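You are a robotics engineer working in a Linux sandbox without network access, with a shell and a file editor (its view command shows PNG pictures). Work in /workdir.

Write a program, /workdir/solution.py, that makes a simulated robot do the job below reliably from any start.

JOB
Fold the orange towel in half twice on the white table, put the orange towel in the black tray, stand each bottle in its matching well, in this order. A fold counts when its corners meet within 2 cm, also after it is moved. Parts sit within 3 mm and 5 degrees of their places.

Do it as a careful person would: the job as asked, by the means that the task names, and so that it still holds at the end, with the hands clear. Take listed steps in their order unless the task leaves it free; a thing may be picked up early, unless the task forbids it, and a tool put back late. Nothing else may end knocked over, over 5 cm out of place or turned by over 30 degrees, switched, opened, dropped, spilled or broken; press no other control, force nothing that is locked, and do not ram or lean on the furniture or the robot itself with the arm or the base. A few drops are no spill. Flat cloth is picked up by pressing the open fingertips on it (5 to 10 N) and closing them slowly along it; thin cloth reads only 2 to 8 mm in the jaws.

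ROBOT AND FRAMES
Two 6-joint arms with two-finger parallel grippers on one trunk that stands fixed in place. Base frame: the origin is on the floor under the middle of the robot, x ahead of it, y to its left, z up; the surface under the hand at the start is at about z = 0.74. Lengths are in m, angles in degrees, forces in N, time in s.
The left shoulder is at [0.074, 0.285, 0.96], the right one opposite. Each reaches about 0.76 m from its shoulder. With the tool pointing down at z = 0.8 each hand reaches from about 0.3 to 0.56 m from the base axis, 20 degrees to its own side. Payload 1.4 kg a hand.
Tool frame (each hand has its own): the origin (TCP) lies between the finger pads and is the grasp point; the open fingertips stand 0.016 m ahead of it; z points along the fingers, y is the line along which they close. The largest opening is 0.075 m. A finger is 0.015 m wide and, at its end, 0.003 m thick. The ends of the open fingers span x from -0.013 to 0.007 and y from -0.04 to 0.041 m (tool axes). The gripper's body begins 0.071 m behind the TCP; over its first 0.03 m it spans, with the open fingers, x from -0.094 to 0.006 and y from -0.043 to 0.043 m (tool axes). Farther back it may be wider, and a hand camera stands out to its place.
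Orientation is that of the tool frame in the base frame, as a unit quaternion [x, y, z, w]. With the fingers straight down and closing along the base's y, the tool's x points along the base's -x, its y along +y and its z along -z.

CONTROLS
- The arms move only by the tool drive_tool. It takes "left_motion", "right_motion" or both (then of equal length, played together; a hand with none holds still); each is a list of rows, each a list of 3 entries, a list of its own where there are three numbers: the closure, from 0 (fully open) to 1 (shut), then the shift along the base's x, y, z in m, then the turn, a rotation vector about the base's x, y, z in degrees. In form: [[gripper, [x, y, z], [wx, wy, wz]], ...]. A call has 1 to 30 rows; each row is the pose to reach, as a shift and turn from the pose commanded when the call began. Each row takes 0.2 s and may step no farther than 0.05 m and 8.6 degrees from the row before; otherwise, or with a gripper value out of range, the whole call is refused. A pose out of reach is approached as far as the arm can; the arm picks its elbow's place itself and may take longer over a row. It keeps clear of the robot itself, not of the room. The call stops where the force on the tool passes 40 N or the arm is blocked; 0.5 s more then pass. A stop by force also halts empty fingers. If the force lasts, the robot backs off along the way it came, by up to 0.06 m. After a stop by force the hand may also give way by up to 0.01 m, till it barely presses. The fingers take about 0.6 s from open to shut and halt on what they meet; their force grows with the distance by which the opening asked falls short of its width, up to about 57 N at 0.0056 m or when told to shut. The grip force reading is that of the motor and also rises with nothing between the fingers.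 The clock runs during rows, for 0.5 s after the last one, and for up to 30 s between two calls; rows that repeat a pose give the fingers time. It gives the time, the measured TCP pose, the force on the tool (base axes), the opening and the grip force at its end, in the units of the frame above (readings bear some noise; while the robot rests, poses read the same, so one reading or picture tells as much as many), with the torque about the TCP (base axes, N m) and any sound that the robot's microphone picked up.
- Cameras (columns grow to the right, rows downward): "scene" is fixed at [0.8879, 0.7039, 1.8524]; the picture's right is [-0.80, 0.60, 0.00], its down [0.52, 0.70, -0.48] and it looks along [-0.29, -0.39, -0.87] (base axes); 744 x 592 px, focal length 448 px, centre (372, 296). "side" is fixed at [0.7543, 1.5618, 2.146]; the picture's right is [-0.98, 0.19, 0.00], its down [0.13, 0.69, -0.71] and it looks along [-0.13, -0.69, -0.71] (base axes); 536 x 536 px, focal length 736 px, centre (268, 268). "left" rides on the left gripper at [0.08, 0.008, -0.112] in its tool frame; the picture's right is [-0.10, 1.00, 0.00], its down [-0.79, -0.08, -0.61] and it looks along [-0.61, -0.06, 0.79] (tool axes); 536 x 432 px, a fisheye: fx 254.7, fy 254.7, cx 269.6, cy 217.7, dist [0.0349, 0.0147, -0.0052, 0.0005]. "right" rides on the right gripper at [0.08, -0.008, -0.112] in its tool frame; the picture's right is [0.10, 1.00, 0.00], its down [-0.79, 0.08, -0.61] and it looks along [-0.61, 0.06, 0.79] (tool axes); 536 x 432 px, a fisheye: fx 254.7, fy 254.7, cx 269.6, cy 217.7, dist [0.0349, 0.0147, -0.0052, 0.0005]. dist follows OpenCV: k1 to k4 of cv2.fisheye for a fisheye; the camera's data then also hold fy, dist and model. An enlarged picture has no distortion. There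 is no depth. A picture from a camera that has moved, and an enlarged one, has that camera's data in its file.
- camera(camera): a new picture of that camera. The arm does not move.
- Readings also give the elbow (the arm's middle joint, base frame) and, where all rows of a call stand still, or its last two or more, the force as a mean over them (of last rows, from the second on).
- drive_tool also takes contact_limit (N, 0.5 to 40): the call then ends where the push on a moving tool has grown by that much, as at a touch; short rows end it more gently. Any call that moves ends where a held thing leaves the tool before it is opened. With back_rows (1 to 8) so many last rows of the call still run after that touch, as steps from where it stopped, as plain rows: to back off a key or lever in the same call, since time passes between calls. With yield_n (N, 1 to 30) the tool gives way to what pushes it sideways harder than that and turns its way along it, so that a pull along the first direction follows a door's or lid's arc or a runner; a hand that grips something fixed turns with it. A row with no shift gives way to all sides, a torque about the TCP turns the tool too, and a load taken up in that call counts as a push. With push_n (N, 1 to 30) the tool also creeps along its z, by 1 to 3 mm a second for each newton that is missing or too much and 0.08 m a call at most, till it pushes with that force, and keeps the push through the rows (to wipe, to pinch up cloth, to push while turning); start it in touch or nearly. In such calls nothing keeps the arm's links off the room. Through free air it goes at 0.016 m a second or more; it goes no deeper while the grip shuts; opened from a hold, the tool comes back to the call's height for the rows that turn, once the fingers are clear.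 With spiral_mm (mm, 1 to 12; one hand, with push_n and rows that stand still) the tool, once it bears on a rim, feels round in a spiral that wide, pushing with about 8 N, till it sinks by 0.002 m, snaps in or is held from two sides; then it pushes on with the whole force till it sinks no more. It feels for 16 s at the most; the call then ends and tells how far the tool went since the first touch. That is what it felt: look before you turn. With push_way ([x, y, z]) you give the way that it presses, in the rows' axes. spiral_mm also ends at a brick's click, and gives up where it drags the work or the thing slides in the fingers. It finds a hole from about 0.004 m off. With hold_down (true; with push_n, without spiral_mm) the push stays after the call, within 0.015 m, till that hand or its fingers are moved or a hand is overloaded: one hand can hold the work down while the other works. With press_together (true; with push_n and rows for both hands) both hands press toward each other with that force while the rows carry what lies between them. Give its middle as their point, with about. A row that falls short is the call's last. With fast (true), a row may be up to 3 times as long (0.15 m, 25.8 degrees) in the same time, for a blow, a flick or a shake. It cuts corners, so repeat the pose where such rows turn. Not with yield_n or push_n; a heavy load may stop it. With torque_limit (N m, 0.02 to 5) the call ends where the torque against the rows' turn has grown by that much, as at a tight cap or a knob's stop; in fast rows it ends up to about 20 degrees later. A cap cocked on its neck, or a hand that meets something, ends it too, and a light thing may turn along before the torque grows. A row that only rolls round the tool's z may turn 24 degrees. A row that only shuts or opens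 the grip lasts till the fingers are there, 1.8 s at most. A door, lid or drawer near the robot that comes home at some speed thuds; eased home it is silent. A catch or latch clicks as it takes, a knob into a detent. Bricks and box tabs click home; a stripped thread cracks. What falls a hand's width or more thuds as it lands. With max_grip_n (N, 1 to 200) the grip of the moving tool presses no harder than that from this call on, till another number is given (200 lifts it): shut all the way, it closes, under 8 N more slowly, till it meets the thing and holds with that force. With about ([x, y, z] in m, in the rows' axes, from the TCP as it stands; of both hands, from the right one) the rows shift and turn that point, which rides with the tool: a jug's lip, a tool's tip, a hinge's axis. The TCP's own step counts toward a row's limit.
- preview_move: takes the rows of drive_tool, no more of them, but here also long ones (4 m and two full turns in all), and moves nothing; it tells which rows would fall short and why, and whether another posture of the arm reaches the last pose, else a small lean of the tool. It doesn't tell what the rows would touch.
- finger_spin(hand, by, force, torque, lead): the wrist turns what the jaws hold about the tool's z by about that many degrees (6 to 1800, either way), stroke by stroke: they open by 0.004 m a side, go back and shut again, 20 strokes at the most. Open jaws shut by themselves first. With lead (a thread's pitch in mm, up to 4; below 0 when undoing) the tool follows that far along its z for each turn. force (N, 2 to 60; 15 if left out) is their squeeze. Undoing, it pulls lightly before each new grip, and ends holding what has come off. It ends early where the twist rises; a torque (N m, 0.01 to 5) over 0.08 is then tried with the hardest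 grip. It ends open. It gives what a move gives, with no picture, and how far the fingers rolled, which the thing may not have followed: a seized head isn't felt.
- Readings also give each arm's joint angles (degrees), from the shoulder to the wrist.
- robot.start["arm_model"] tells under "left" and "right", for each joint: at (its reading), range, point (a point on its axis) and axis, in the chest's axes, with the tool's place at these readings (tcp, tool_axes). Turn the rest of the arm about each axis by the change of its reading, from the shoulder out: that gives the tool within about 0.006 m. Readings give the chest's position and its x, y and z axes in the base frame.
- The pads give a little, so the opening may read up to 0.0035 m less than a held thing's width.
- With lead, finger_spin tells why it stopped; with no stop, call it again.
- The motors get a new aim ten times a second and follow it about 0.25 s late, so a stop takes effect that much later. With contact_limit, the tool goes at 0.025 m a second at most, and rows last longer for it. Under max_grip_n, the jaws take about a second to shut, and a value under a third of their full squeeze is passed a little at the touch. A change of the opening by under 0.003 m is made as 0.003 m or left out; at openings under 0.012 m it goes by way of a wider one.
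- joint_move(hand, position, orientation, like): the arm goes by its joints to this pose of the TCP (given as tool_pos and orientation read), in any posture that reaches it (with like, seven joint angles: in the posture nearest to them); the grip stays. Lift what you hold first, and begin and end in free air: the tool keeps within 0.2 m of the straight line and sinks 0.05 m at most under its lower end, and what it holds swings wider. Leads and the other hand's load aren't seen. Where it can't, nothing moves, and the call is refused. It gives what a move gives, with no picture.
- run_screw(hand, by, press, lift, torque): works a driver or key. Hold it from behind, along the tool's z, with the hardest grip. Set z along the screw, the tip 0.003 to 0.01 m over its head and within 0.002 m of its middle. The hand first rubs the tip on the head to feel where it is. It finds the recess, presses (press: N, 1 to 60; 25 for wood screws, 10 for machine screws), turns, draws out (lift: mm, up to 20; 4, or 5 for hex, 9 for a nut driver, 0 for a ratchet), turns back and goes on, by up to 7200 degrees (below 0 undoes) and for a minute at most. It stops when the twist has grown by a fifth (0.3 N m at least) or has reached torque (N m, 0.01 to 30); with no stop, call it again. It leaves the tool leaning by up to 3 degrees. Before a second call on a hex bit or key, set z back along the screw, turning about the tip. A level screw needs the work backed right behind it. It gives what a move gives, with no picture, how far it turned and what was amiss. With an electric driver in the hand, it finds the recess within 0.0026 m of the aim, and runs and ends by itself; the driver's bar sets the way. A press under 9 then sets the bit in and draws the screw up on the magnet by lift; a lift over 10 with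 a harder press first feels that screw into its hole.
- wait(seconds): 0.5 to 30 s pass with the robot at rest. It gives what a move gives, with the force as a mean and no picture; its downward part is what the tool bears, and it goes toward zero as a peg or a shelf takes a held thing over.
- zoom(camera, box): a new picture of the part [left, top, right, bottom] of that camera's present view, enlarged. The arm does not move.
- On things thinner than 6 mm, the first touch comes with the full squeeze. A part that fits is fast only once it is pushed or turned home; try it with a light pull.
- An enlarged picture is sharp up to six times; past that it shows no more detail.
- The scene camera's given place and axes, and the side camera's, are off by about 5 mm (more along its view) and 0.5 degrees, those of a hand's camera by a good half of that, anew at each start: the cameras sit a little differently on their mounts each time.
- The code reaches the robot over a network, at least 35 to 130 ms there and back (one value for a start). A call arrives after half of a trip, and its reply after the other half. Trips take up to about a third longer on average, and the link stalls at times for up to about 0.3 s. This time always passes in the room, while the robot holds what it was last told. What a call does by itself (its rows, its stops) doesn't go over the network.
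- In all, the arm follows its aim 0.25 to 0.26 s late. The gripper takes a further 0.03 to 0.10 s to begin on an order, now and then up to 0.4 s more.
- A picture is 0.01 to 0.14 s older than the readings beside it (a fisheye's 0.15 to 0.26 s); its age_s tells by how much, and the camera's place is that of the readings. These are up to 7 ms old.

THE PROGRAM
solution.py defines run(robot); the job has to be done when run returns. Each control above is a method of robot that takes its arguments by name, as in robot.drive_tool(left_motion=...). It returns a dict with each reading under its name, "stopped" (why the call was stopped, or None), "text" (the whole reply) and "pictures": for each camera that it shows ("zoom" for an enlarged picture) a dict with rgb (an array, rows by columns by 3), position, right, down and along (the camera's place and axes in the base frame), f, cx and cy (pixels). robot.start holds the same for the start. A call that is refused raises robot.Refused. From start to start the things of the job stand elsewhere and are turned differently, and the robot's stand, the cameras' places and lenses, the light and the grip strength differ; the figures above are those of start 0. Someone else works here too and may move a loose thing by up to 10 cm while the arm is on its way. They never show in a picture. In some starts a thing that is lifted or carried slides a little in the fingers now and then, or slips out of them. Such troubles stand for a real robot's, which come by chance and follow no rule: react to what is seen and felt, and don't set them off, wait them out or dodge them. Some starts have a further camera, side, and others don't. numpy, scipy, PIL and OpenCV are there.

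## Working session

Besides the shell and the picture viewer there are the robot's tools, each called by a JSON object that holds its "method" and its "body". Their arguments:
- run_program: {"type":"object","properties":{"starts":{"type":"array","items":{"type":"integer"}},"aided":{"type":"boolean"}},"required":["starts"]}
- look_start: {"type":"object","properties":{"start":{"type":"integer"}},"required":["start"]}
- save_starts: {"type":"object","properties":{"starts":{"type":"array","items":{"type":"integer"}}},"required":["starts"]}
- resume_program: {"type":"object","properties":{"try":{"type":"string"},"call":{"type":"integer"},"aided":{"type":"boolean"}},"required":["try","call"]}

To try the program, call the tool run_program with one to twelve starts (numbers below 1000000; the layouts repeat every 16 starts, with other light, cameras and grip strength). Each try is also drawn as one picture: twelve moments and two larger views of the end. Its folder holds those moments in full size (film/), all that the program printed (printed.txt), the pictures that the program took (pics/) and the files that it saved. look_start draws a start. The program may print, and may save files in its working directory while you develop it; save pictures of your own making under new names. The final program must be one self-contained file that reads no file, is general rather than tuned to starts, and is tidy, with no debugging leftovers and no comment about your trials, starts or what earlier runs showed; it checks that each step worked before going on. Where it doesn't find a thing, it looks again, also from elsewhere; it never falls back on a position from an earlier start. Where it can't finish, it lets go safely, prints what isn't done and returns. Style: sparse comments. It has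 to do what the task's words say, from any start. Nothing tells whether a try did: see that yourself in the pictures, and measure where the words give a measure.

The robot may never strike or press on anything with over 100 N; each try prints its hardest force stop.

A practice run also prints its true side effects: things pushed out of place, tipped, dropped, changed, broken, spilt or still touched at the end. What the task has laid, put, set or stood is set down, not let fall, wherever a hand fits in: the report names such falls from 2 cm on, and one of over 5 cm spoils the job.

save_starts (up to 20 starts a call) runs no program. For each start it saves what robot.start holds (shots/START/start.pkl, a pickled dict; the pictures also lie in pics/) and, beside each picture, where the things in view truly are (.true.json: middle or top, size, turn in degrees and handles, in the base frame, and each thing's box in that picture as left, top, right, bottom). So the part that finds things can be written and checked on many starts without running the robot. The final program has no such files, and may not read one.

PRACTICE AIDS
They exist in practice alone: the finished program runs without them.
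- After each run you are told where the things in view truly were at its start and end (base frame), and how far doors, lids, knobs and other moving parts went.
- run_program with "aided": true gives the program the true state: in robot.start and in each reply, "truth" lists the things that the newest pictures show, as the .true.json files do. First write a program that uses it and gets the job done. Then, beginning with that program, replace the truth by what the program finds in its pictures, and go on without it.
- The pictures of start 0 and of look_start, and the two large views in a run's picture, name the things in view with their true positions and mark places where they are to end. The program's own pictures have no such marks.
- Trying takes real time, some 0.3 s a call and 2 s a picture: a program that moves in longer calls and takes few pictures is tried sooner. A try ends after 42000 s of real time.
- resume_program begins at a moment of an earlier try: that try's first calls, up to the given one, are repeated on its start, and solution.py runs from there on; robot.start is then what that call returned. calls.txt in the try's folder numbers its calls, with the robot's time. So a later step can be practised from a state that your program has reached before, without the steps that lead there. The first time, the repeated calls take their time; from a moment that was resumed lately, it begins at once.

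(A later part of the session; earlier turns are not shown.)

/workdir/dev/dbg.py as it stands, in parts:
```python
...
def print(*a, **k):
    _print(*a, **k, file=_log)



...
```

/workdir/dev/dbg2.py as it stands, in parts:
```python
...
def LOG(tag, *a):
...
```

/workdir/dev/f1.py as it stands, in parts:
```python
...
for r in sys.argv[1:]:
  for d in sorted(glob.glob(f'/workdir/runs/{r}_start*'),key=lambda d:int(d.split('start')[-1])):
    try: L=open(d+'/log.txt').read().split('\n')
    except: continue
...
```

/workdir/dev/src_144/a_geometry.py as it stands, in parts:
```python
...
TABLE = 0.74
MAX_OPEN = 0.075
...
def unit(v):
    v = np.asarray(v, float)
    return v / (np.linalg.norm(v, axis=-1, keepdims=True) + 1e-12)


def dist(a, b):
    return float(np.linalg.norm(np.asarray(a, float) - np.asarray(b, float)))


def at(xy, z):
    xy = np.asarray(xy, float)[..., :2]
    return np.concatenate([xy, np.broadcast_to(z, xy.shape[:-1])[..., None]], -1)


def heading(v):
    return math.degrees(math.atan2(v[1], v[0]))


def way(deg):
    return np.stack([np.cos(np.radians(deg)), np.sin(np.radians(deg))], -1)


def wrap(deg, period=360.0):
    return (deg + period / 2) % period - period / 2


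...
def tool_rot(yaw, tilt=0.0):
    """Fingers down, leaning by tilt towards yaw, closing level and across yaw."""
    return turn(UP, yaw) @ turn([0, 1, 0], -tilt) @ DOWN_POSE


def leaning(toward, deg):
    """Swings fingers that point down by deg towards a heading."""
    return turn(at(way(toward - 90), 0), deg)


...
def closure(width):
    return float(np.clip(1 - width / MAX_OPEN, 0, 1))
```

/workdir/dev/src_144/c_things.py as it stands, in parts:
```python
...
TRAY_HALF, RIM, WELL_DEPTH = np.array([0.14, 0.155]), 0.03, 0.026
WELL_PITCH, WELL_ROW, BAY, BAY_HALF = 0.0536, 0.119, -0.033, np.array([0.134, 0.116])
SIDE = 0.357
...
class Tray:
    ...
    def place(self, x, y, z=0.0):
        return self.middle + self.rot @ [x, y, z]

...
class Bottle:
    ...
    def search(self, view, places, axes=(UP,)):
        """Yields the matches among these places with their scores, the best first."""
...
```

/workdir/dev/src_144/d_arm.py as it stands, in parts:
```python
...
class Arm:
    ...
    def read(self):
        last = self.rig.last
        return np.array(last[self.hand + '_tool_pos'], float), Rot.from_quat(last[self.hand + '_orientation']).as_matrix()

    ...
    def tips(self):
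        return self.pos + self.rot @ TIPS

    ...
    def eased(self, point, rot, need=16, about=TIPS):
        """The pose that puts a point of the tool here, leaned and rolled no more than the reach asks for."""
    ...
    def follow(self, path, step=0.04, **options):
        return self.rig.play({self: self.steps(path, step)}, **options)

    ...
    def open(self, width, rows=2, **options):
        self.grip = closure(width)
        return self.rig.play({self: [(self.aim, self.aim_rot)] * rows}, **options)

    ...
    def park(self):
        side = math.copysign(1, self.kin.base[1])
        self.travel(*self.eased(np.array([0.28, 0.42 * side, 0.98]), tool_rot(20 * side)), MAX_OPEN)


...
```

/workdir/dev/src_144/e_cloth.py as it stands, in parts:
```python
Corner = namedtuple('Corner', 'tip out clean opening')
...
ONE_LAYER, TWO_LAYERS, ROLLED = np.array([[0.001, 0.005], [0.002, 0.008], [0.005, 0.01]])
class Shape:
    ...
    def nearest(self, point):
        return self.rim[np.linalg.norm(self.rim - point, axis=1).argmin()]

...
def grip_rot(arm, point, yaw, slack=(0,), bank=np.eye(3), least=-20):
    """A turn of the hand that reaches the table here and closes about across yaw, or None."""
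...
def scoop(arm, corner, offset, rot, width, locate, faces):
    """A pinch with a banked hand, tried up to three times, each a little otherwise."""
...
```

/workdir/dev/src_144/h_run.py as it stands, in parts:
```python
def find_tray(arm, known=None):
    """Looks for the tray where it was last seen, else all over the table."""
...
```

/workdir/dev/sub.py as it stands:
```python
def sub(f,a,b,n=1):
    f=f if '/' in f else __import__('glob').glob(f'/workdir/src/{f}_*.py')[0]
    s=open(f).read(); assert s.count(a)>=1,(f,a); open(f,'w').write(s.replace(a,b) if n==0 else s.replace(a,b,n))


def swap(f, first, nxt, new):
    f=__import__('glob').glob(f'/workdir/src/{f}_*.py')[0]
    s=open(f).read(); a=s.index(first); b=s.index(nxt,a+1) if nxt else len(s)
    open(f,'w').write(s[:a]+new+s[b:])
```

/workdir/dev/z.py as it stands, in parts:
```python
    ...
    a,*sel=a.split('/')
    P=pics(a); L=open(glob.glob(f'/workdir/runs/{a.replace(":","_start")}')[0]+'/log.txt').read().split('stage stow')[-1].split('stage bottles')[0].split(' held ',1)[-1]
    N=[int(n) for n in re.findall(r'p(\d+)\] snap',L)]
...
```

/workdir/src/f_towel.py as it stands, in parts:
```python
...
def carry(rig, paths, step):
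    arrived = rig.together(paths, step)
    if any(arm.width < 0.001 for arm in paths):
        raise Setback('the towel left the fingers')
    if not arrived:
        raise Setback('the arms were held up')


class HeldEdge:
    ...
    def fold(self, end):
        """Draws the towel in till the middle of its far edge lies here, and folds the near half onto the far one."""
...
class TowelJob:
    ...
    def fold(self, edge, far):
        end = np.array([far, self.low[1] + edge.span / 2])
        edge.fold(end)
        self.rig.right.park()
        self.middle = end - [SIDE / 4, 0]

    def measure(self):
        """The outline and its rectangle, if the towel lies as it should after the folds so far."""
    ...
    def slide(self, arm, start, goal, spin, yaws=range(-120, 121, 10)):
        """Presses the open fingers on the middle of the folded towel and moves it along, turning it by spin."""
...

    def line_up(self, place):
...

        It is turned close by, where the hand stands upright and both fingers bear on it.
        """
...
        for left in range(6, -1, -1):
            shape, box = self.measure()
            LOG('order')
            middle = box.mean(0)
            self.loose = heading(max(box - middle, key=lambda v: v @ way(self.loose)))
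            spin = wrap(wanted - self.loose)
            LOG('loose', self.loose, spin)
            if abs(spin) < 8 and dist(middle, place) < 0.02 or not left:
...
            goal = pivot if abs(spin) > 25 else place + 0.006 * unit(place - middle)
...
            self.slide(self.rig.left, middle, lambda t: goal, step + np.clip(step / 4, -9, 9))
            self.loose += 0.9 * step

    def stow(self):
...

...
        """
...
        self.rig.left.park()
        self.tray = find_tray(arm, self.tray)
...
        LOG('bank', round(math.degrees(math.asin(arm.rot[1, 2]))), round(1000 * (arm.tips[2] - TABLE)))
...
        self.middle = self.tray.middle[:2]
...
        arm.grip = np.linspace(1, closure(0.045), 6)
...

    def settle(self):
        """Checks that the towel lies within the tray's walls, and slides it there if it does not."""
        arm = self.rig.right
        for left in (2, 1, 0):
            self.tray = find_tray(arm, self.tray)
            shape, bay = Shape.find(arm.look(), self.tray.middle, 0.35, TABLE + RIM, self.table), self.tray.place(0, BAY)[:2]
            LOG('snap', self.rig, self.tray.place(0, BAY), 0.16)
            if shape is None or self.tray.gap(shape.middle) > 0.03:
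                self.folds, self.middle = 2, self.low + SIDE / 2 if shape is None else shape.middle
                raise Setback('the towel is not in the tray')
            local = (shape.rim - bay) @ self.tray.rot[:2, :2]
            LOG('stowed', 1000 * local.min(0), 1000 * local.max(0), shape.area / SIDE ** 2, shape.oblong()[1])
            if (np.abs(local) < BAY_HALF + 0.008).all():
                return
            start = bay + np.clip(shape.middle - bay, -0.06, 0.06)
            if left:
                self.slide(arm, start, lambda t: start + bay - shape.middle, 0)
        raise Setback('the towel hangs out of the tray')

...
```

```bash
cd /workdir && cp -r src dev/src_144 && python3 - <<'E'
exec(open('dev/sub.py').read())
swap('f', "    def line_up(self, place):", "    def settle(self):", '''    def line_up(self, place):
        """Brings the folded towel to a place with its last fold towards the tray, and gives the middle of that fold.

        It is turned close by, where the hand stands upright and both fingers bear on it.
        """
        wanted, pivot = heading(self.tray.rot[:, 0]) + 135, np.array([max(self.brink + 0.14, 0.37), self.low[1] + 0.115])
        for left in range(6, -1, -1):
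            shape, box = self.measure()
            LOG('order')
            middle = box.mean(0)
            self.loose = heading(max(box - middle, key=lambda v: v @ way(self.loose)))
            spin = wrap(wanted - self.loose)
            LOG('loose', self.loose, spin)
            if abs(spin) < 8 and dist(middle, place) < 0.02 or not left:
                return Corner(shape.nearest(box[[0, 3]].mean(0)), unit(box[0] - box[1]), 0.0, 180.0)
            goal = pivot if abs(spin) > 25 else place + 0.006 * unit(place - middle)
            step = spin / math.ceil(abs(spin) / 115 + 1e-6)
            self.slide(self.rig.left, middle, lambda t: goal, step + np.clip(step / 4, -9, 9))
            self.loose += 0.9 * step

    def stow(self):
        """Takes the towel by its last fold and draws it low over the wells into the tray.

        The hand grips banked and then rights itself: the slack that this gives the upper layers keeps them from shifting.
        """
        arm, edge = self.rig.right, self.line_up(self.tray.place(0.005, TRAY_HALF[1] + 0.06 + SIDE / 4)[:2])
        self.rig.left.park()
        self.tray = find_tray(arm, self.tray)
        inward, into, offset = heading(-edge.out), heading(self.tray.rot[:, 1]), -0.024 * edge.out
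        rot = grip_rot(arm, edge.tip + offset, inward - 90, bank=leaning(inward, 33), least=0)
        start = (at(scoop(arm, edge, offset, rot, MAX_OPEN, edge_near, ROLLED + 0.003)[1], 0) - self.tray.middle) @ self.tray.rot[:, 1]
        pose = lambda y, z, bank: arm.eased(at(self.tray.place(0.005, y), arm.floor + z), leaning(into, bank) @ tool_rot(into - 90))
        end = BAY - SIDE / 4 + 0.026
        LOG('snap', self.rig, at(arm.tips[:2] + [0, 0.06], 0.76), 0.14)
        carry(self.rig, {arm: [pose(start - 0.005, 0.035, 10), pose(0.18, 0.066, -10), pose(0.125, 0.068, -20), pose(0.07, 0.066, -20)]}, 0.02)
        LOG('bank', round(math.degrees(math.asin(arm.rot[1, 2]))), round(1000 * (arm.tips[2] - TABLE)))
        LOG('snap', self.rig, at(arm.tips[:2] + [0, 0.06], 0.78), 0.16)
        self.middle = self.tray.middle[:2]
        carry(self.rig, {arm: [pose(0.04, 0.05, -20), pose(0, 0.03, -20), pose(-0.05, 0.022, -20), pose(end, 0.02, -20), pose(end, 0.014, 0)]}, 0.02)
        LOG('snap', self.rig, at(arm.tips[:2] + [0, 0.06], 0.76), 0.16)
        arm.grip = np.linspace(1, closure(0.045), 6)
        arm.follow([pose(end, 0.014, 0)] * 7 + [pose(end - 0.004, 0.035, 0), pose(end - 0.004, 0.08, 0), pose(end + 0.02, 0.16, 0)], 0.015, max_grip_n=200)

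''')
E
cat > dev/f2.py <<'E'
# f2.py RUNS: layer offsets (along, across the second fold; outward positive) after fold 1, fold 2 and in the tray
import sys,glob,re,ast,numpy as np
T=[]
for r in sys.argv[1:]:
  for d in sorted(glob.glob(f'/workdir/runs/{r}_start*'),key=lambda d:int(d.split('start')[-1])):
    L=open(d+'/log.txt').read()
    if 'stage stow' not in L: print(d[14:],'no stow',re.findall(r'setback (.*)',L)[-3:]); continue
    S=L.split('stage stow')[-1].split('stage bottles')[0]
    raws=lambda s:[np.array(ast.literal_eval(x),float) for x in re.findall(r'raw (.*)',s)]
    R=raws(S)
    if not R: continue
    o=np.argsort(R[0][:,2]); h=re.search(r'oblong \(.*\) \S+ (\S+)',S)
    def f(M,ang):
        a=np.radians(ang); u=np.array([[np.cos(a),np.sin(a)],[-np.sin(a),np.cos(a)]])
        return (M[o][1:,:2]-M[o][0,:2])@u.T
    sp=lambda M:max(np.linalg.norm(p[:2]-q[:2]) for p in M for q in M)
    A=f(R[0],float(h.group(1))-90); B=f(R[-1],90)
    g=lambda A:' '.join(f'{x:3.0f},{y:3.0f}' for x,y in A)
    w=re.findall(r'held right (\S+)',S)
    print(d[14:].replace('_start',':').ljust(8),f'{sp(R[0]):2.0f} |',g(A),f'|| {sp(R[-1]):2.0f} |',g(B),'|',w and w[-1][3:],' '.join(re.findall(r'bank (.*)',S)),'setbacks',L.split('stage bottles')[0].count('setback'),re.findall(r'stowed .* (\S+)$',S,re.M)[-1:])
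    T.append((sp(R[0]),sp(R[-1]),A,B))
T=[t for t in T if t[0]<32]
for k,n in ((2,'table'),(3,'tray')):
    X=np.array([t[k] for t in T if t[k-2]<32]); print(n,'mean',X.mean(0).round().ravel(),'sd',X.std(0).round().ravel())
E
python3 dev/f2.py 124 110 | cut -c1-60 | sed 's/||.*//'; python3 dev/f1.py 124 | tail -15
```

```text
124:16   10 |   9, -4   6, -1  -1, -6 
124:17   18 |  11, -3  18, -1   5, -9 
124:19   23 |   8, -5  11, -1 -12, -1 
124:20   21 |   9,-15  -1,  4  -3,  2 
124:21   15 |   4, -1   9, 12  -1,  3 
124:22    7 |   6, -1   4, -6  -0, -4 
124:24   15 |   3, -1   8, -8  -4,  1 
124:25    8 |   5,  0   4, -1  -3,  2 
124:28   28 |   8,-20 -10,  2  -9,  2 
124:29   20 |  12, -8  20, -2   7, -9 
124:30   10 |   2,  1   4,  2  -5,  8 
124:31   12 |   3, -4  -3,  3  -8,  2 
110:1    28 |   6,-22   1,  5  -3,  1 
110:2    18 |   0,  1   7,-13 -11,-10 
110:3    15 |   4, -7  -1, -2  -9,  1 
110:4    16 |   5, -5  -9,  4 -10,  2 
110:7    12 |   5,  3  -2,  3  -6, -0 
110:9    15 |   9, -8   6,  1  -6, -3 
110:10   16 |   1,  3   4,-11 -11, -8 
110:11   16 |   2,  1   4, -6  -8,  4 
110:12   12 |   0,  1  -2, -7 -10,  2 
110_start13 no stow ['the tray is not to be seen', 'the tray
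110:14   14 |  -1, 12  -1,  8 -10, 10 
110:15    6 |   4, -4   2, -1  -0, -3 
table mean [ 5. -4.  3. -1. -5. -1.] sd [3. 7. 7. 6. 5. 5.]
tray mean [-2.  3. -2.  3. -2. -7.] sd [ 7.  7.  8.  5. 10. 
124:16  tilt  15  -2 ins 25 22 shut   7   7 w 6.4 11.2 | held  -52   -4  26   -53  -10  13 | R    6    7   0  L    3  -13  11 z 743.0 743.0 head 90.6 seen 91.7 
124:17  tilt  11  -1 ins 24 22 shut   6   5 w 6.1 4.2 | held  -49   -1  27   -45  -13  17 | R   -2   -8   3  L    8  -14  12 z 743.0 743.0 head 90.8 seen 89.5 
124:19  tilt   2  -1 ins 25 23 shut   9   7 w 4.2 4.6 | held  -61   -6   9   -55  -13  19 | R   -4   -6   6  L    3  -17  17 z 749.0 743.0 head 89.5 seen 91.3 
124:20  tilt  24  -1 ins 27 21 shut  10   9 w 4.4 5.8 | held  -53   -9  11   -56  -14  13 | R  -14   -9   5  L    2  -20  14 z 748.0 743.0 head 87.3 seen 91.2 
124:21  tilt  -1  -1 ins 23 24 shut   3   2 w 4.6 4.3 | held  -52   -9   6   -69   -2   9 | R    1   -4  11  L    3   -8   9 z 747.0 743.0 head 90.2 seen 91.3 
124:21  tilt  15  -1 ins 25 23 shut   6   7 w 5.6 6.2 | held  -56    5  15   -52  -16   9 | R   -1   -5   6  L    9  -11   8 z 743.0 747.0 head 90.5 seen 91.3 
124:22  tilt  16  -1 ins 26 22 shut  10   7 w 4.2 4.2 | held  -50   -8  12   -51  -14  21 | R    0   -5   9  L   -2  -15  12 z 744.0 743.0 head 88.6 seen 90.5 
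124:24  tilt  24  -1 ins 27 21 shut   7  12 w 4.6 4.4 | held  -52   -9  10   -53  -10  17 | R   -3   -2   9  L   -3   -9   9 z 750.0 743.0 head 92.9 seen 92.5 
124:25  tilt  16  -1 ins 25 22 shut   8   5 w 4.6 4.6 | held  -50  -10  20   -49  -13  19 | R   -3   -5  17  L    1  -14  12 z 743.0 743.0 head 88.9 seen 90.0 
124:28  tilt  28  -1 ins 29 21 shut  10  14 w 4.6 4.6 | held  -67    1   2   -53  -17  13 | R  -18   -4   2  L   -2  -18  15 z 750.0 744.0 head 88.2 seen 92.3 N
124:29  tilt  36  -2 ins 28 22 shut  13  13 w 3.7 5.0 | held  -77   -9   9   -56  -16  17 | R  -12  -12   3  L    7  -18  15 z 744.0 743.0 head 87.9 seen 89.9 
124:30  tilt  36  -1 ins 26 23 shut   8   8 w 5.3 4.2 | held  -58    2   1   -54  -11  16 | R    2   -1   6  L   -2  -12  10 z 748.0 744.0 head 87.3 seen 89.1 N
124:31  tilt  20  -1 ins 26 21 shut   8   8 w 4.8 4.6 | held  -51   -3   5   -51  -16  19 | R   -5   -2   8  L    1  -14  10 z 747.0 744.0 head 93.3 seen 92.6 
```

```bash
cd /workdir && ls src dev && wc -l src/*.py && cat src/f_towel.py
```

```text
dev:
b.sh
base.py
batch.sh
c1.py
c2.py
c3.py
cal_views.pkl
crop.py
dbg.py
dbg2.py
e1.py
e10.py
e11.py
e12.py
e13.py
e14.py
e15.py
e16.py
e2.py
e3.py
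e4.py
e5.py
e6.py
e7.py
e8.py
e9.py
f1.py
f2.py
fl.py
last.sh
lg.sh
mk.sh
mo.py
mont.py
off.py
old_f_towel_045.py
p.py
pl.py
pulls.py
r.sh
s2.py
s_b2.py
s_bite.py
s_bot.py
s_d2.py
s_d3.py
s_d4.py
s_dr.py
s_f1.py
s_f2.py
s_f3.py
s_f4.py
s_fa.py
s_fb.py
s_fl.py
s_fl0.py
s_g2.py
s_h1.py
s_hang.py
s_hg.py
s_ir.py
s_jam.py
s_kin.py
s_l1.py
s_level.py
s_rep.py
s_rot.py
s_rub.py
s_sc.py
s_sk.py
s_sp.py
s_sq.py
s_st.py
s_tb.py
s_tw.py
s_un.py
s_ut.py
s_v2.py
s_var.py
s_vw.py
see.py
sn.sh
snaps.sh
spv.sh
src_064
src_076
src_078
src_083
src_092
src_107
src_114
src_124
src_144
st.sh
starts
sub.py
sum.py
sw.py
t1.py
t2.py
t6.sh
t_cam.py
t_kin.py
t_kin2.py
t_kin3.py
t_kin4.py
t_lack.py
t_plan.py
t_reach.py
t_ring.py
t_ring2.py
t_shape.py
t_top.py
tail.sh
tip.py
top.py
truths.py
two.sh
utv.sh
v2.sh
var.py
w1.py
x_new.py
z.py

src:
a_geometry.py
b_view.py
c_things.py
d_arm.py
e_cloth.py
f_towel.py
g_bottles.py
h_run.py
    95 src/a_geometry.py
   133 src/b_view.py
   237 src/c_things.py
   294 src/d_arm.py
   221 src/e_cloth.py
   491 src/f_towel.py
   406 src/g_bottles.py
    56 src/h_run.py
  1933 total
SLACK = [a + b for a in (0, 180) for b in range(-45, 46, 15)]
Hold = namedtuple('Hold', 'inset bite bank opening yaw tilt faces hem beyond')
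HOLDS_BY_LAYERS = {1: (Hold(0.024, 0.022, 4, 0.068, 0, -20, ONE_LAYER, 0.039, (-0.002, -0.011)),
                       Hold(0.024, 0.022, 4, 0.068, 0, -20, ONE_LAYER, 0.039, (-0.004, -0.009))),
                   2: (Hold(0.02, 0.018, 22, 0.075, 0, 28, ROLLED, 0.0, (0.007, 0.0)),
                       Hold(0.03, 0.027, 12, 0.072, -180, 28, TWO_LAYERS, 0.05, (0.019, 0.004)))}


def carry(rig, paths, step):
    arrived = rig.together(paths, step)
    if any(arm.width < 0.001 for arm in paths):
        raise Setback('the towel left the fingers')
    if not arrived:
        raise Setback('the arms were held up')


class HeldEdge:
    """The near edge of the towel, held by its two corners and folded away from the robot.

    A loose corner is pinched up into a hem, which uses up some of its length and springs open when it is let go.
    The first fold is laid a little to one side, as its outer layer loses length in the second.
    """

    def __init__(self, rig, tray, right, left, layers):
        self.rig, self.tray, self.layers, self.corners = rig, tray, layers, {rig.right: right, rig.left: left}
        self.sign, self.holds = {rig.right: 1, rig.left: -1}, dict(zip(self.corners, HOLDS_BY_LAYERS[layers]))
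        self.across, self.thick = heading(left.tip - right.tip), 0.005 * layers - 0.001
        self.span, self.slack, self.inset, self.tilt, self.grips = SIDE / layers, 0.006, {}, {}, {}
        for arm, hold in self.holds.items():
            offset = hold.bite * way(self.across - 90) + self.sign[arm] * hold.inset * way(self.across)
            self.grips[arm] = offset, grip_rot(arm, self.corners[arm].tip + offset, self.across + hold.yaw, (0, -10, 10),
                                               leaning(self.across - 90, hold.bank), hold.tilt)
        self.reachable = all(rot is not None for _, rot in self.grips.values())

    def take(self):
        """Grips both corners, notes how far in from the sides the fingers have shut, and gives the edge's middle."""
        left, tips = self.rig.left, []
        left.travel(*left.eased(at(self.corners[left].tip + [0.02, 0.02], TABLE + 0.15), self.grips[left][1]))
        for arm, corner in self.corners.items():
            tip, grip = scoop(arm, corner, *self.grips[arm], self.holds[arm].opening, corner_near, self.holds[arm].faces)
            self.tilt[arm] = math.degrees(math.asin(arm.rot[:2, 2] @ way(self.across + self.holds[arm].yaw)))
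            self.inset[arm] = (grip - tip + self.grips[arm][0]) / 2 @ way(self.across) * self.sign[arm] - 0.002
            tips.append(tip)
        if self.layers == 2:
            self.span = (tips[1] - tips[0]) @ way(self.across)
        LOG('insets', list(self.inset.values()), dist(*tips), self.across, list(self.tilt.values()))
        LOG('snap', self.rig, at(sum(tips) / 2, 0.77), 0.04 + self.span / 2)
        return sum(tips) / 2

    def pose(self, arm, lower, short, height, bank, across):
        """The pose that holds a corner so far short of its lower one, and so high."""
        hold, ahead = self.holds[arm], way(across - 90)
        flap = at((SIDE / 2 - short) * ahead, height)
        point = at(lower - SIDE / 2 * ahead + self.sign[arm] * self.inset[arm] * way(across), arm.floor) + flap - hold.hem * unit(flap)
        return arm.eased(point, leaning(across - 90, bank) @ tool_rot(across + hold.yaw, self.tilt[arm]))

    def move(self, legs, step=0.03):
        carry(self.rig, {arm: [leg[arm] for leg in legs] for arm in self.sign}, step)

    def sweep(self, middle, *legs, across=90):
        """Moves the edge through legs of (short, height, bank), as measured from the middle of the far edge."""
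        self.move([{arm: self.pose(arm, middle - sign * (self.span - self.slack) / 2 * way(across), *leg, across)
                    for arm, sign in self.sign.items()} for leg in legs])

    def lower_corners(self, middle):
        """The free corners as each hand sees its own, and the heading of their edge; None if they lie badly."""
        lower = {}
        for arm, sign in self.sign.items():
            guess, out = middle - [0, sign * self.span / 2], way(-45 * sign)
            shape = Shape.find(arm.look(), guess, 0.15, arm.floor + self.thick)
            good = [c.tip for c in (shape.corners + [shape.extreme(out)] if shape else [])
                    if (c.clean > 0.4 or self.layers > 1) and c.out @ out > 0.85 and dist(c.tip, guess) < 0.08]
            LOG('lower', arm.hand, guess, shape and [(c.tip, c.clean) for c in shape.corners if dist(c.tip, guess) < 0.09])
            if not good:
                return None
            lower[arm] = max(good, key=lambda tip: tip @ out)
        edge = lower[self.rig.left] - lower[self.rig.right]
        LOG('edge', np.linalg.norm(edge), heading(edge))
        return (lower, heading(edge)) if abs(np.linalg.norm(edge) - self.span) < 0.02 * self.layers and abs(heading(edge) - 90) < 10 * self.layers else None

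    def land(self, lower, across):
        """Sets the held corners down on the free ones, along a path that brings the fold no farther than its place."""
        sag, ahead = {arm: np.zeros(3) for arm in lower}, way(across - 90)

        def over(short, height):
            slack = np.array([0, max(0, self.span - dist(*lower.values()))]) / 2
            return {arm: self.pose(arm, tip + (self.holds[arm].beyond - self.sign[arm] * slack) @ way([across - 90, across]) + sag[arm][:2],
                                   short, height + 1.5 * self.thick + sag[arm][2], -30, across) for arm, tip in lower.items()}

        for legs in ([(0.085, 0.104)], [(0.064, 0.099), (0.043, 0.069), (0.03, 0.044)]):
            self.move([over(*leg) for leg in legs], 0.015)
            sag = {arm: arm.aim - arm.pos for arm in lower}
        for arm, sign in self.sign.items():
            view = self.tray.hide_wells(arm.look()) if arm is self.rig.right else arm.look()
            seen = corner_near(view, lower[arm], way(across - 90 - 45 * sign), arm.floor + self.holds[arm].faces, 0.025)
            LOG('lower', arm.hand, None if seen is None else 1000 * (seen - lower[arm]), 1000 * (arm.aim - arm.pos))
            lower[arm] = lower[arm] if seen is None else seen
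        self.move([over(0.019, 0.024), over(0.011, 0.012)], 0.01)
        LOG('tips', [(1000 * (arm.tips - at(tip, arm.floor)), round(arm.width, 4), round(math.degrees(math.asin(arm.rot[:2, 2] @ ahead))), round(self.tilt[arm])) for arm, tip in lower.items()])
        LOG('snap', self.rig, at(sum(lower.values()) / 2 - 0.08 * ahead, 0.77), 0.05 + self.span / 2)
        self.unroll({arm: tip + sag[arm][:2] for arm, tip in lower.items() if self.holds[arm].hem}, across, sag)
        for arm in lower:
            if not self.holds[arm].hem:
                arm.open(0.018 + self.thick, 4)
                arm.follow([arm.eased(arm.aim + at(out * ahead, rise), arm.aim_rot, about=np.zeros(3))
                            for out, rise in ((0.019, 0.012), (0.026, 0.06))], 0.02)
        LOG('snap', self.rig, at(sum(lower.values()) / 2 - 0.08 * ahead, 0.77), 0.05 + self.span / 2)

    def unroll(self, lower, across, sag):
        """Lets go so that the nearer finger flips the hem open."""
        ahead, width = way(across - 90), 0.04

        def pose(arm, short, height):
            hold = self.holds[arm]
            rot, inward = tool_rot(across + hold.yaw, self.tilt[arm]), hold.beyond[1] + self.sign[arm] * self.inset[arm]
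            point = at(lower[arm] - short * ahead + inward * way(across), arm.floor + 0.01 * (self.layers - 1) + height + sag[arm][2])
            return arm.eased(point, rot, about=TIPS - np.sign(rot[:2, 1] @ ahead) * np.array([0, width / 2, 0]))

        LOG('side', self.rig)
        for arm in lower:
            arm.grip = np.linspace(1, closure(width), 6)
        self.rig.play({arm: arm.steps([pose(arm, 0.066, 0.018)], count=4) + [pose(arm, 0.066, 0.018)] * 3 for arm in lower}, max_grip_n=200)
        LOG('side', self.rig)
        legs = (0.058, 0.019), (0.043, 0.026), (0.025, 0.031), (0.005, 0.031), (0.0, 0.06)
        self.rig.together({arm: [pose(arm, *leg) for leg in legs] for arm in lower}, 0.01)
        LOG('side', self.rig)

    def smooth(self, lower, across):
        """Strokes out the kinks that the fingers have left in the corners."""
        top = 2 * self.thick
        legs = [(0.045, top + 0.06), (0.045, top + 0.01), (0.012, top + 0.005), (0.012, top / 2 - 0.012), (0.012, top / 2 - 0.012), (0.012, top + 0.1)]
        for arm in lower:
            arm.grip = 1.0
        self.rig.together({arm: [arm.eased(at(tip + np.array([-short, 0.02 * self.sign[arm]]) @ way([across - 90, across]), arm.floor + height),
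                                           tool_rot(across + self.holds[arm].yaw, self.tilt[arm])) for short, height in legs]
                           for arm, tip in lower.items()}, 0.015)
        for arm in lower:
            arm.grip = 0.0
        LOG('side', self.rig)

    def shake_out(self, end):
        """Hangs the towel up and lays it down again, brushing the table so that the far edge trails."""
        self.sweep(end, (0.05, 0.28, 0), (-0.05, 0.385, 0))
        self.rig.wait()
        LOG('snap', self.rig, at(end, 0.93), 0.28)
        LOG('hands', [1000 * arm.tips for arm in self.sign])
        self.sweep(end, (-0.03, 0.352, 0), (0.06, 0.338, 0), (0.095, 0.3, 0), (0.135, 0.25, 0))

    def fold(self, end):
        """Draws the towel in till the middle of its far edge lies here, and folds the near half onto the far one."""
        self.sweep(self.take() + SIDE * way(self.across - 90), (SIDE - 0.015, 0.06, 15), across=self.across)
        self.sweep(end, (0.15, 0.16, 12), (0.165, 0.24, 5))
        for attempt in range(3 if self.layers == 1 else 1):
            if attempt:
                self.shake_out(end)
            LOG('snap', self.rig, at(end - [0.08, 0], 0.83), 0.1 + self.span / 2)
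            self.sweep(end, (0.175, 0.185, 0), (0.125, 0.128, -15) if self.layers == 1 else (0.112, 0.116, -15))
            lower = self.lower_corners(end)
            if lower:
                self.land(*lower)
                return self.smooth(*lower)
        raise Setback('the towel did not lie down straight')


class TowelJob:
    """Spreads the towel beside the tray, folds it twice and lays it in the tray."""

    def __init__(self, rig, tray):
        self.rig, self.tray, self.table = rig, tray, Table(tray)
        self.brink = self.table.low[0] + 0.025
        self.low = np.array([max(self.brink + 0.04, 0.31), tray.middle[1] + TRAY_HALF[1] + 0.05])
        self.least = np.array([max(self.brink + 0.01, 0.26), self.low[1] - 0.035])
        self.middle, self.folds, self.doubled, self.hoists, self.loose = self.low + SIDE / 2, 0, False, 0, 45

    def survey(self, half=0.2):
        """Looks at the towel from above; again if it was seen only in part or at a slant, or not at all."""
        shape, points = None, self.middle + box_rim(np.array([half, half]), 3)
        for shift in ([0, 0], [0.15, 0], [0, 0.2], [0, -0.25], [0.2, 0.2]):
            view, first = self.rig.left.overlook(at(points, TABLE)), shape is None
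            shape = Shape.find(view, points.mean(0), table=self.table) or shape
            if shape is None:
                points = self.low + SIDE / 2 + shift + box_rim(np.array([0.2, 0.2]), 3)
            elif first and shape.area > 0.75 * SIDE ** 2 and any(c.clean < 0.3 and shape.masked(c.tip) for c in shape.quad.values()):
                points = np.concatenate([tip + box_rim(np.array([0.02, 0.02]), 1) for tip in shape.oblong()[0]])
            elif first and (shape.hidden.mean() > 0.15 or shape.hidden[shape.rim[:, 0] < shape.middle[0]].any()
                            or shape.area < 0.065 and dist(view.pos[:2], shape.middle) > 0.16):
                points = (shape.rim + unit(shape.rim - shape.middle) * (0.06 * shape.hidden[:, None] + 0.01))[::15]
            else:
                break
        if shape is None:
            raise Setback('the towel is not to be seen')
        self.middle = shape.middle
        LOG('shape', shape)
        return shape

    def ready(self, shape):
        """Whether the towel lies flat with its near corners where the hands can take them."""
        right, left, base = shape.quad['NR'], shape.quad['NL'], self.rig.right.kin.base
        return (shape.flat and abs(heading(left.tip - right.tip) - 90) < 22 and right.tip[1] > self.low[1] - 0.042
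                and min(right.tip[0], left.tip[0]) > max(self.brink, 0.275)
                and dist(right.tip, base) < 0.572 and HeldEdge(self.rig, self.tray, right, left, 1).reachable)

    def tip_rot(self, corner):
        """How the left hand takes the towel at a point of its rim; None where it can't, as beside the tray or over the table's edge."""
        if corner.tip[0] > max(self.brink - 0.005, 0.22) and self.tray.gap(corner.tip - 0.02 * corner.out) > 0.03:
            return grip_rot(self.rig.left, corner.tip, heading(corner.out), SLACK)

    def unfurling(self, shape, pulled):
        """Corners worth dragging while the towel is rumpled, each with its goal, the best first."""
        corners = dict(shape.quad, L=shape.extreme(way(90)))
        goals = {'NR': [0, 0.035], 'NL': [0.02, 0.51], 'FL': [0.36, 0.5], 'FR': [SIDE + 0.03, 0.02], 'L': [0.28, 0.52]}
        if not pulled and shape.area < 0.5 * SIDE ** 2:
            wishes = [('L', 0.1)]
        elif corners['NR'].clean < 0.3:
            wishes = [('FL', 0.09), ('NR', 0.05)]
        elif corners['NL'].clean < 0.3:
            wishes = [('NR', 0.14), ('FR', 0.09), ('NL', 0.06)]
< truncated lines 363-387 >
...elf.rig.left.kin.base, np.clip(goal, self.least, self.table.high - 0.03)
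        return base + unit(goal - base) * min(dist(goal, base), 0.7)

    def next_pull(self, shape, pulled):
        """The corner to drag next and where to; dragging unfurls whatever trails behind."""
        nearly = shape.area > 0.78 * SIDE ** 2 and sum(c.clean > 0.25 for c in shape.quad.values()) > 1
        pulls = self.tautening(shape, pulled, True) + self.tautening(shape, pulled, False) if nearly else []
        for name, corner, goal in itertools.chain(pulls, self.unfurling(shape, pulled)):
            if (goal > self.least).all() and self.tip_rot(corner) is not None:
                LOG('pull', (0.0, name, corner, self.within_reach(goal)))
                return name, corner, self.within_reach(goal)
        return 'C', Corner(shape.middle, way(0), 0.0, 180.0), self.low + SIDE / 2

    def drag(self, corner, goal, misses):
        arm, rot = self.rig.left, self.tip_rot(corner)
        inset, *how = (0.015, 0.06, tip_near, 0.007) if corner.clean > 0.6 and not misses else (0.03 + 0.01 * min(misses, 3), 0.07, None, 1)
        pinch(arm, corner, -corner.out * inset, rot, *how)
        yaw = heading(-rot[:, 0])
        spin = np.clip(wrap(heading(goal - self.low - SIDE / 2) - heading(corner.out)), -45, 45)
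        spin = wrap(np.clip(wrap(yaw + spin - arm.radial(goal)), -90, 90) + arm.radial(goal) - yaw)
        start, end = arm.tips[:2], goal - way(heading(corner.out) + spin) * inset
        path = [arm.eased(at(start + (end - start) * t, arm.floor + 0.03), turn(UP, spin * t) @ rot) for t in (0.25, 0.5, 0.75, 1)]
        arm.follow(path + [arm.eased(at(end, arm.floor + 0.012), path[-1][1])], 0.03)
        let_go(arm)

    def untuck(self, shape, name):
        """Lifts an edge beyond a corner that is turned under, so that this falls out, and sets it down with the corner trailing."""
        arm, opposite, ends = self.rig.left, shape.neighbour(name, 2), [shape.neighbour(name, k) for k in (1, 3)]
        missing = sum(ends) - opposite
        gone = shape.nearest(missing) - missing
        for end in sorted(ends, key=lambda end: -unit(end - missing) @ gone):
            back = unit(end - missing)
            hang = float(np.clip(2 * gone @ back + 0.025, 0.08, 0.15))
            edge = Corner(shape.nearest(missing + (hang + 0.02) * back), unit(end - opposite), 0.0, 180.0)
            rot = self.tip_rot(edge)
            if rot is not None:
                break
        LOG('pull', (0.0, 'untuck', edge, missing))
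        grip = pinch(arm, edge, -0.018 * edge.out, rot, 0.055, None, 1)[1]
        legs = (-0.2, 0.1, 0.5), (-0.5, 0.3, 1.1), (-0.5, 0.3, 1.1), (-0.3, 0.42, 0.8), (0, 0.53, 0.5), (0.22, 0.6, 0.17)
        arm.follow([arm.eased(at(grip + hang * (far * back - inward * edge.out), arm.floor + hang * height), rot) for far, inward, height in legs], 0.02)
        LOG('snap', self.rig, at(grip, 0.78), 0.17)
        let_go(arm)
        corner = self.survey().corner(heading(0.6 * edge.out - back))
        LOG('pull', (0.0, 'freed', corner, missing))
        self.drag(corner._replace(clean=1.0), self.within_reach(missing + 0.03 * unit(missing - opposite)), 0)

    def hoist(self, shape):
        """Hangs the towel from a point of its rim, so that its layers fall apart, and lays it down trailing."""
        arm = self.rig.left
        corners = [shape.extreme(way(out)) for out in np.roll((225, 135, 315, 45), -self.hoists)]
        corners = [corner for corner in corners if self.tip_rot(corner) is not None]
        corner = (corners or [Corner(shape.middle, way(0), 0.0, 180.0)])[0]
        self.hoists += 1
        LOG('pull', (0.0, 'hoist', corner, self.low))
        pinch(arm, corner, -0.025 * corner.out, self.tip_rot(corner), 0.07, None, 1)
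        rot, legs = arm.aim_rot, [(0.12, 0.2, 0.3), (0.25, 0.27, 0.47), (0.25, 0.27, 0.47)]
        carry(self.rig, {arm: [arm.eased(at(self.low + leg[:2], TABLE + leg[2]), rot) for leg in legs]}, 0.035)
        LOG('snap', self.rig, at(self.low + [0.25, 0.27], 0.98), 0.3)
        legs = [(0.23, 0.26, 0.39), (0.16, 0.2, 0.27), (0.08, 0.12, 0.13), (0.03, 0.06, 0.035), (0.02, 0.05, 0.015)]
        arm.follow([arm.eased(at(self.low + leg[:2], arm.floor + leg[2]), rot) for leg in legs], 0.03)
        let_go(arm)
        self.middle = self.low + 0.18

    @staticmethod
    def tucked(streak):
        """The corner that has stayed short of its place through these pulls and shapes, though drawn taut twice, or None."""
        short = {name: min((sum(max(shape.lack(name, k), 0) for k in (1, 2, 3)) for _, shape in streak), default=0) for name in DIAGONALS}
        name = max(short, key=short.get)
        taut = sum(wrap(DIAGONALS.get(pull, 0) - DIAGONALS[name], 180) == 0 for pull, _ in streak)
        return name if short[name] > 0.055 and taut > 1 else None

    def spread(self):
        pulled, streak, misses, rumpled = [], [], 0, 0
        for _ in range(50):
            shape = self.survey(0.21 if pulled or self.hoists else 0.15)
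            if self.ready(shape):
                return shape.quad['NR'], shape.quad['NL']
            if not misses:
                streak = streak + [(pulled and pulled[-1] or 'C', shape)] if shape.area > 0.75 * SIDE ** 2 and not shape.flat else []
            rumpled = (rumpled + 1) * (shape.area < 0.72 * SIDE ** 2)
            name, corner, goal = self.next_pull(shape, pulled)
            tucked = self.tucked(streak)
            try:
                if self.doubled or rumpled > 9:
                    self.hoist(shape)
                    self.doubled, pulled, rumpled = False, [], 0
                elif tucked:
                    pulled, streak = pulled + ['C'], []
                    self.untuck(shape, tucked)
                else:
                    self.drag(corner, goal, misses)
                    pulled.append(name)
                misses = 0
            except Setback as setback:
                LOG('setback', setback)
                let_go(self.rig.left)
                pulled, misses = pulled + [name] * (misses > 0), misses + 1
        raise Setback('the towel would not lie flat')

    def fold_across(self):
        right, left = self.spread()
        LOG('stage', 'fold1')
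        self.fold(HeldEdge(self.rig, self.tray, right, left, 1), max(self.brink + 0.17, 0.42))

    def fold(self, edge, far):
        end = np.array([far, self.low[1] + edge.span / 2])
        edge.fold(end)
        self.rig.right.park()
        self.middle = end - [SIDE / 4, 0]

    def measure(self):
        """The outline and its rectangle, if the towel lies as it should after the folds so far."""
        shape = self.survey(SIDE / self.folds / 3 + 0.05)
        box, full = shape.oblong()
        size = sorted([dist(box[0], box[1]), dist(box[0], box[3])])
        self.along = wrap(heading(max(box[1] - box[0], box[3] - box[0], key=np.linalg.norm)) + 45, 180) - 45
        LOG('oblong', size, full, heading(box[1] - box[0]))
        LOG('snap', self.rig, at(shape.middle, 0.75), SIDE / self.folds * 0.65)
        whole = [full > 0.8 and abs(size[0] - SIDE / 2) < 0.035 and abs(size[1] - long) < 0.04 for long in (SIDE, SIDE / 2)]
        if not whole[self.folds - 1]:
            self.folds, self.doubled = whole[0] + 2 * whole[1], not any(whole) and shape.area < 0.65 * SIDE ** 2
            raise Setback('the fold came out crooked')
        return shape, box

    def slide(self, arm, start, goal, spin, yaws=range(-120, 121, 10)):
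        """Presses the open fingers on the middle of the folded towel and moves it along, turning it by spin."""
        yaw = min(yaws, key=lambda a: max(abs(a - arm.radial(start)), abs(a + spin - arm.radial(goal(1)))))
        pose = lambda xy, z, share: arm.eased(at(xy, z), tool_rot(yaw + spin * share), 22)
        arm.travel(*pose(start, TABLE + 0.06, 0), MAX_OPEN)
        sag = (arm.aim - arm.pos)[:2]
        arm.follow([pose(start + sag, z, 0) for z in (TABLE + 0.035, TABLE - 0.006)], 0.008)
        LOG('press', 1000 * (arm.tips - at(start, TABLE)), rig_force(arm))
        shares = np.linspace(0, 1, 5 + int(abs(spin) / 6))[1:]
        arm.follow([pose(start + (goal(t) - start) * min(1, 2 * t) + sag, TABLE - 0.006, t) for t in shares], 0.015)
        arm.shift(UP * 0.06)
        self.middle = goal(1)

    def swivel(self, box):
        """Turns the strip till it points away from the robot."""
        along = self.along
        goal = lambda t: np.array([0.355 + SIDE / 2, self.low[1] + np.abs(way(along * (1 - t))) @ [SIDE / 4, SIDE / 2 + 0.02]])
        self.slide(self.rig.left, box.mean(0), goal, -along - np.clip(along / 4, -9, 9), along + np.array([-270, -90, 90, 270]))

    def fold_along(self):
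        for _ in range(4):
            shape, box = self.measure()
            across = heading(box[1] - box[0])
            if dist(box[0], box[1]) < dist(box[0], box[3]) and abs(across - 90) < 15 and box[:2, 0].min() > 0.32:
                edge = HeldEdge(self.rig, self.tray, shape.extreme(way(across + 135)), shape.extreme(way(across + 45)), 2)
                if edge.reachable:
                    LOG('stage', 'take2')
                    return self.fold(edge, max(self.brink + 0.15, 0.41))
            self.swivel(box)
        raise Setback('the strip could not be turned')

    def line_up(self, place):
        """Brings the folded towel to a place with its last fold towards the tray, and gives the middle of that fold.

        It is turned close by, where the hand stands upright and both fingers bear on it.
        """
        wanted, pivot = heading(self.tray.rot[:, 0]) + 135, np.array([max(self.brink + 0.14, 0.37), self.low[1] + 0.115])
        for left in range(6, -1, -1):
            shape, box = self.measure()
            LOG('order')
            middle = box.mean(0)
            self.loose = heading(max(box - middle, key=lambda v: v @ way(self.loose)))
            spin = wrap(wanted - self.loose)
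            LOG('loose', self.loose, spin)
            if abs(spin) < 8 and dist(middle, place) < 0.02 or not left:
                return Corner(shape.nearest(box[[0, 3]].mean(0)), unit(box[0] - box[1]), 0.0, 180.0)
            goal = pivot if abs(spin) > 25 else place + 0.006 * unit(place - middle)
            step = spin / math.ceil(abs(spin) / 115 + 1e-6)
            self.slide(self.rig.left, middle, lambda t: goal, step + np.clip(step / 4, -9, 9))
            self.loose += 0.9 * step

    def stow(self):
        """Takes the towel by its last fold and draws it low over the wells into the tray.

        The hand grips banked and then rights itself: the slack that this gives the upper layers keeps them from shifting.
        """
        arm, edge = self.rig.right, self.line_up(self.tray.place(0.005, TRAY_HALF[1] + 0.06 + SIDE / 4)[:2])
        self.rig.left.park()
        self.tray = find_tray(arm, self.tray)
        inward, into, offset = heading(-edge.out), heading(self.tray.rot[:, 1]), -0.024 * edge.out
        rot = grip_rot(arm, edge.tip + offset, inward - 90, bank=leaning(inward, 33), least=0)
        start = (at(scoop(arm, edge, offset, rot, MAX_OPEN, edge_near, ROLLED + 0.003)[1], 0) - self.tray.middle) @ self.tray.rot[:, 1]
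        pose = lambda y, z, bank: arm.eased(at(self.tray.place(0.005, y), arm.floor + z), leaning(into, bank) @ tool_rot(into - 90))
        end = BAY - SIDE / 4 + 0.026
        LOG('snap', self.rig, at(arm.tips[:2] + [0, 0.06], 0.76), 0.14)
        carry(self.rig, {arm: [pose(start - 0.005, 0.035, 10), pose(0.18, 0.066, -10), pose(0.125, 0.068, -20), pose(0.07, 0.066, -20)]}, 0.02)
        LOG('bank', round(math.degrees(math.asin(arm.rot[1, 2]))), round(1000 * (arm.tips[2] - TABLE)))
        LOG('snap', self.rig, at(arm.tips[:2] + [0, 0.06], 0.78), 0.16)
        self.middle = self.tray.middle[:2]
        carry(self.rig, {arm: [pose(0.04, 0.05, -20), pose(0, 0.03, -20), pose(-0.05, 0.022, -20), pose(end, 0.02, -20), pose(end, 0.014, 0)]}, 0.02)
        LOG('snap', self.rig, at(arm.tips[:2] + [0, 0.06], 0.76), 0.16)
        arm.grip = np.linspace(1, closure(0.045), 6)
        arm.follow([pose(end, 0.014, 0)] * 7 + [pose(end - 0.004, 0.035, 0), pose(end - 0.004, 0.08, 0), pose(end + 0.02, 0.16, 0)], 0.015, max_grip_n=200)

    def settle(self):
        """Checks that the towel lies within the tray's walls, and slides it there if it does not."""
        arm = self.rig.right
        for left in (2, 1, 0):
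            self.tray = find_tray(arm, self.tray)
            shape, bay = Shape.find(arm.look(), self.tray.middle, 0.35, TABLE + RIM, self.table), self.tray.place(0, BAY)[:2]
            LOG('snap', self.rig, self.tray.place(0, BAY), 0.16)
            if shape is None or self.tray.gap(shape.middle) > 0.03:
                self.folds, self.middle = 2, self.low + SIDE / 2 if shape is None else shape.middle
                raise Setback('the towel is not in the tray')
            local = (shape.rim - bay) @ self.tray.rot[:2, :2]
            LOG('stowed', 1000 * local.min(0), 1000 * local.max(0), shape.area / SIDE ** 2, shape.oblong()[1])
            if (np.abs(local) < BAY_HALF + 0.008).all():
                return
            start = bay + np.clip(shape.middle - bay, -0.06, 0.06)
            if left:
                self.slide(arm, start, lambda t: start + bay - shape.middle, 0)
        raise Setback('the towel hangs out of the tray')

    def lay_off(self):
        """Frees both hands after a setback; what they still hold is drawn out along the table, not dropped."""
        rig = self.rig
        for arm in (rig.right, rig.left):
            if arm.grip < 0.9 or arm.width < 0.001:
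                let_go(arm)
                arm.park()
        homes = {rig.right: self.low, rig.left: self.low + [0, SIDE / (1 + self.folds)]}
        holding = [arm for arm in homes if arm.grip > 0.9]
        if holding and self.folds < 2:
            legs = [(0.2, 0.3), (0.17, 0.17), (0, 0.06), (0, 0.015)] if max(arm.pos[2] for arm in holding) > TABLE + 0.1 else [(0, 0.015)]
            rig.together({arm: [arm.eased(at(homes[arm] + [x, 0], arm.floor + z), arm.aim_rot) for x, z in legs] for arm in holding})
        for arm in holding:
            arm.follow([(arm.aim + UP * (arm.floor + 0.02 + RIM * (self.tray.gap(arm.tips) < 0.02) - arm.tips[2]), arm.aim_rot)], 0.02)
            let_go(arm)
            arm.park()

    def work(self):
        """Folds and stows the towel, going back a step where one has failed; tells whether it lies in the tray."""
        for _ in range(6):
            try:
                for self.folds, step in list(enumerate((self.fold_across, self.fold_along, self.stow, self.settle)))[self.folds:]:
                    LOG('stage', step.__name__)
                    step()
                return True
            except Setback as setback:
                LOG('setback', setback)
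                self.lay_off()
                if self.folds == 2 and self.tray.gap(self.middle) < 0.03:
                    self.folds = 3
        return False
```

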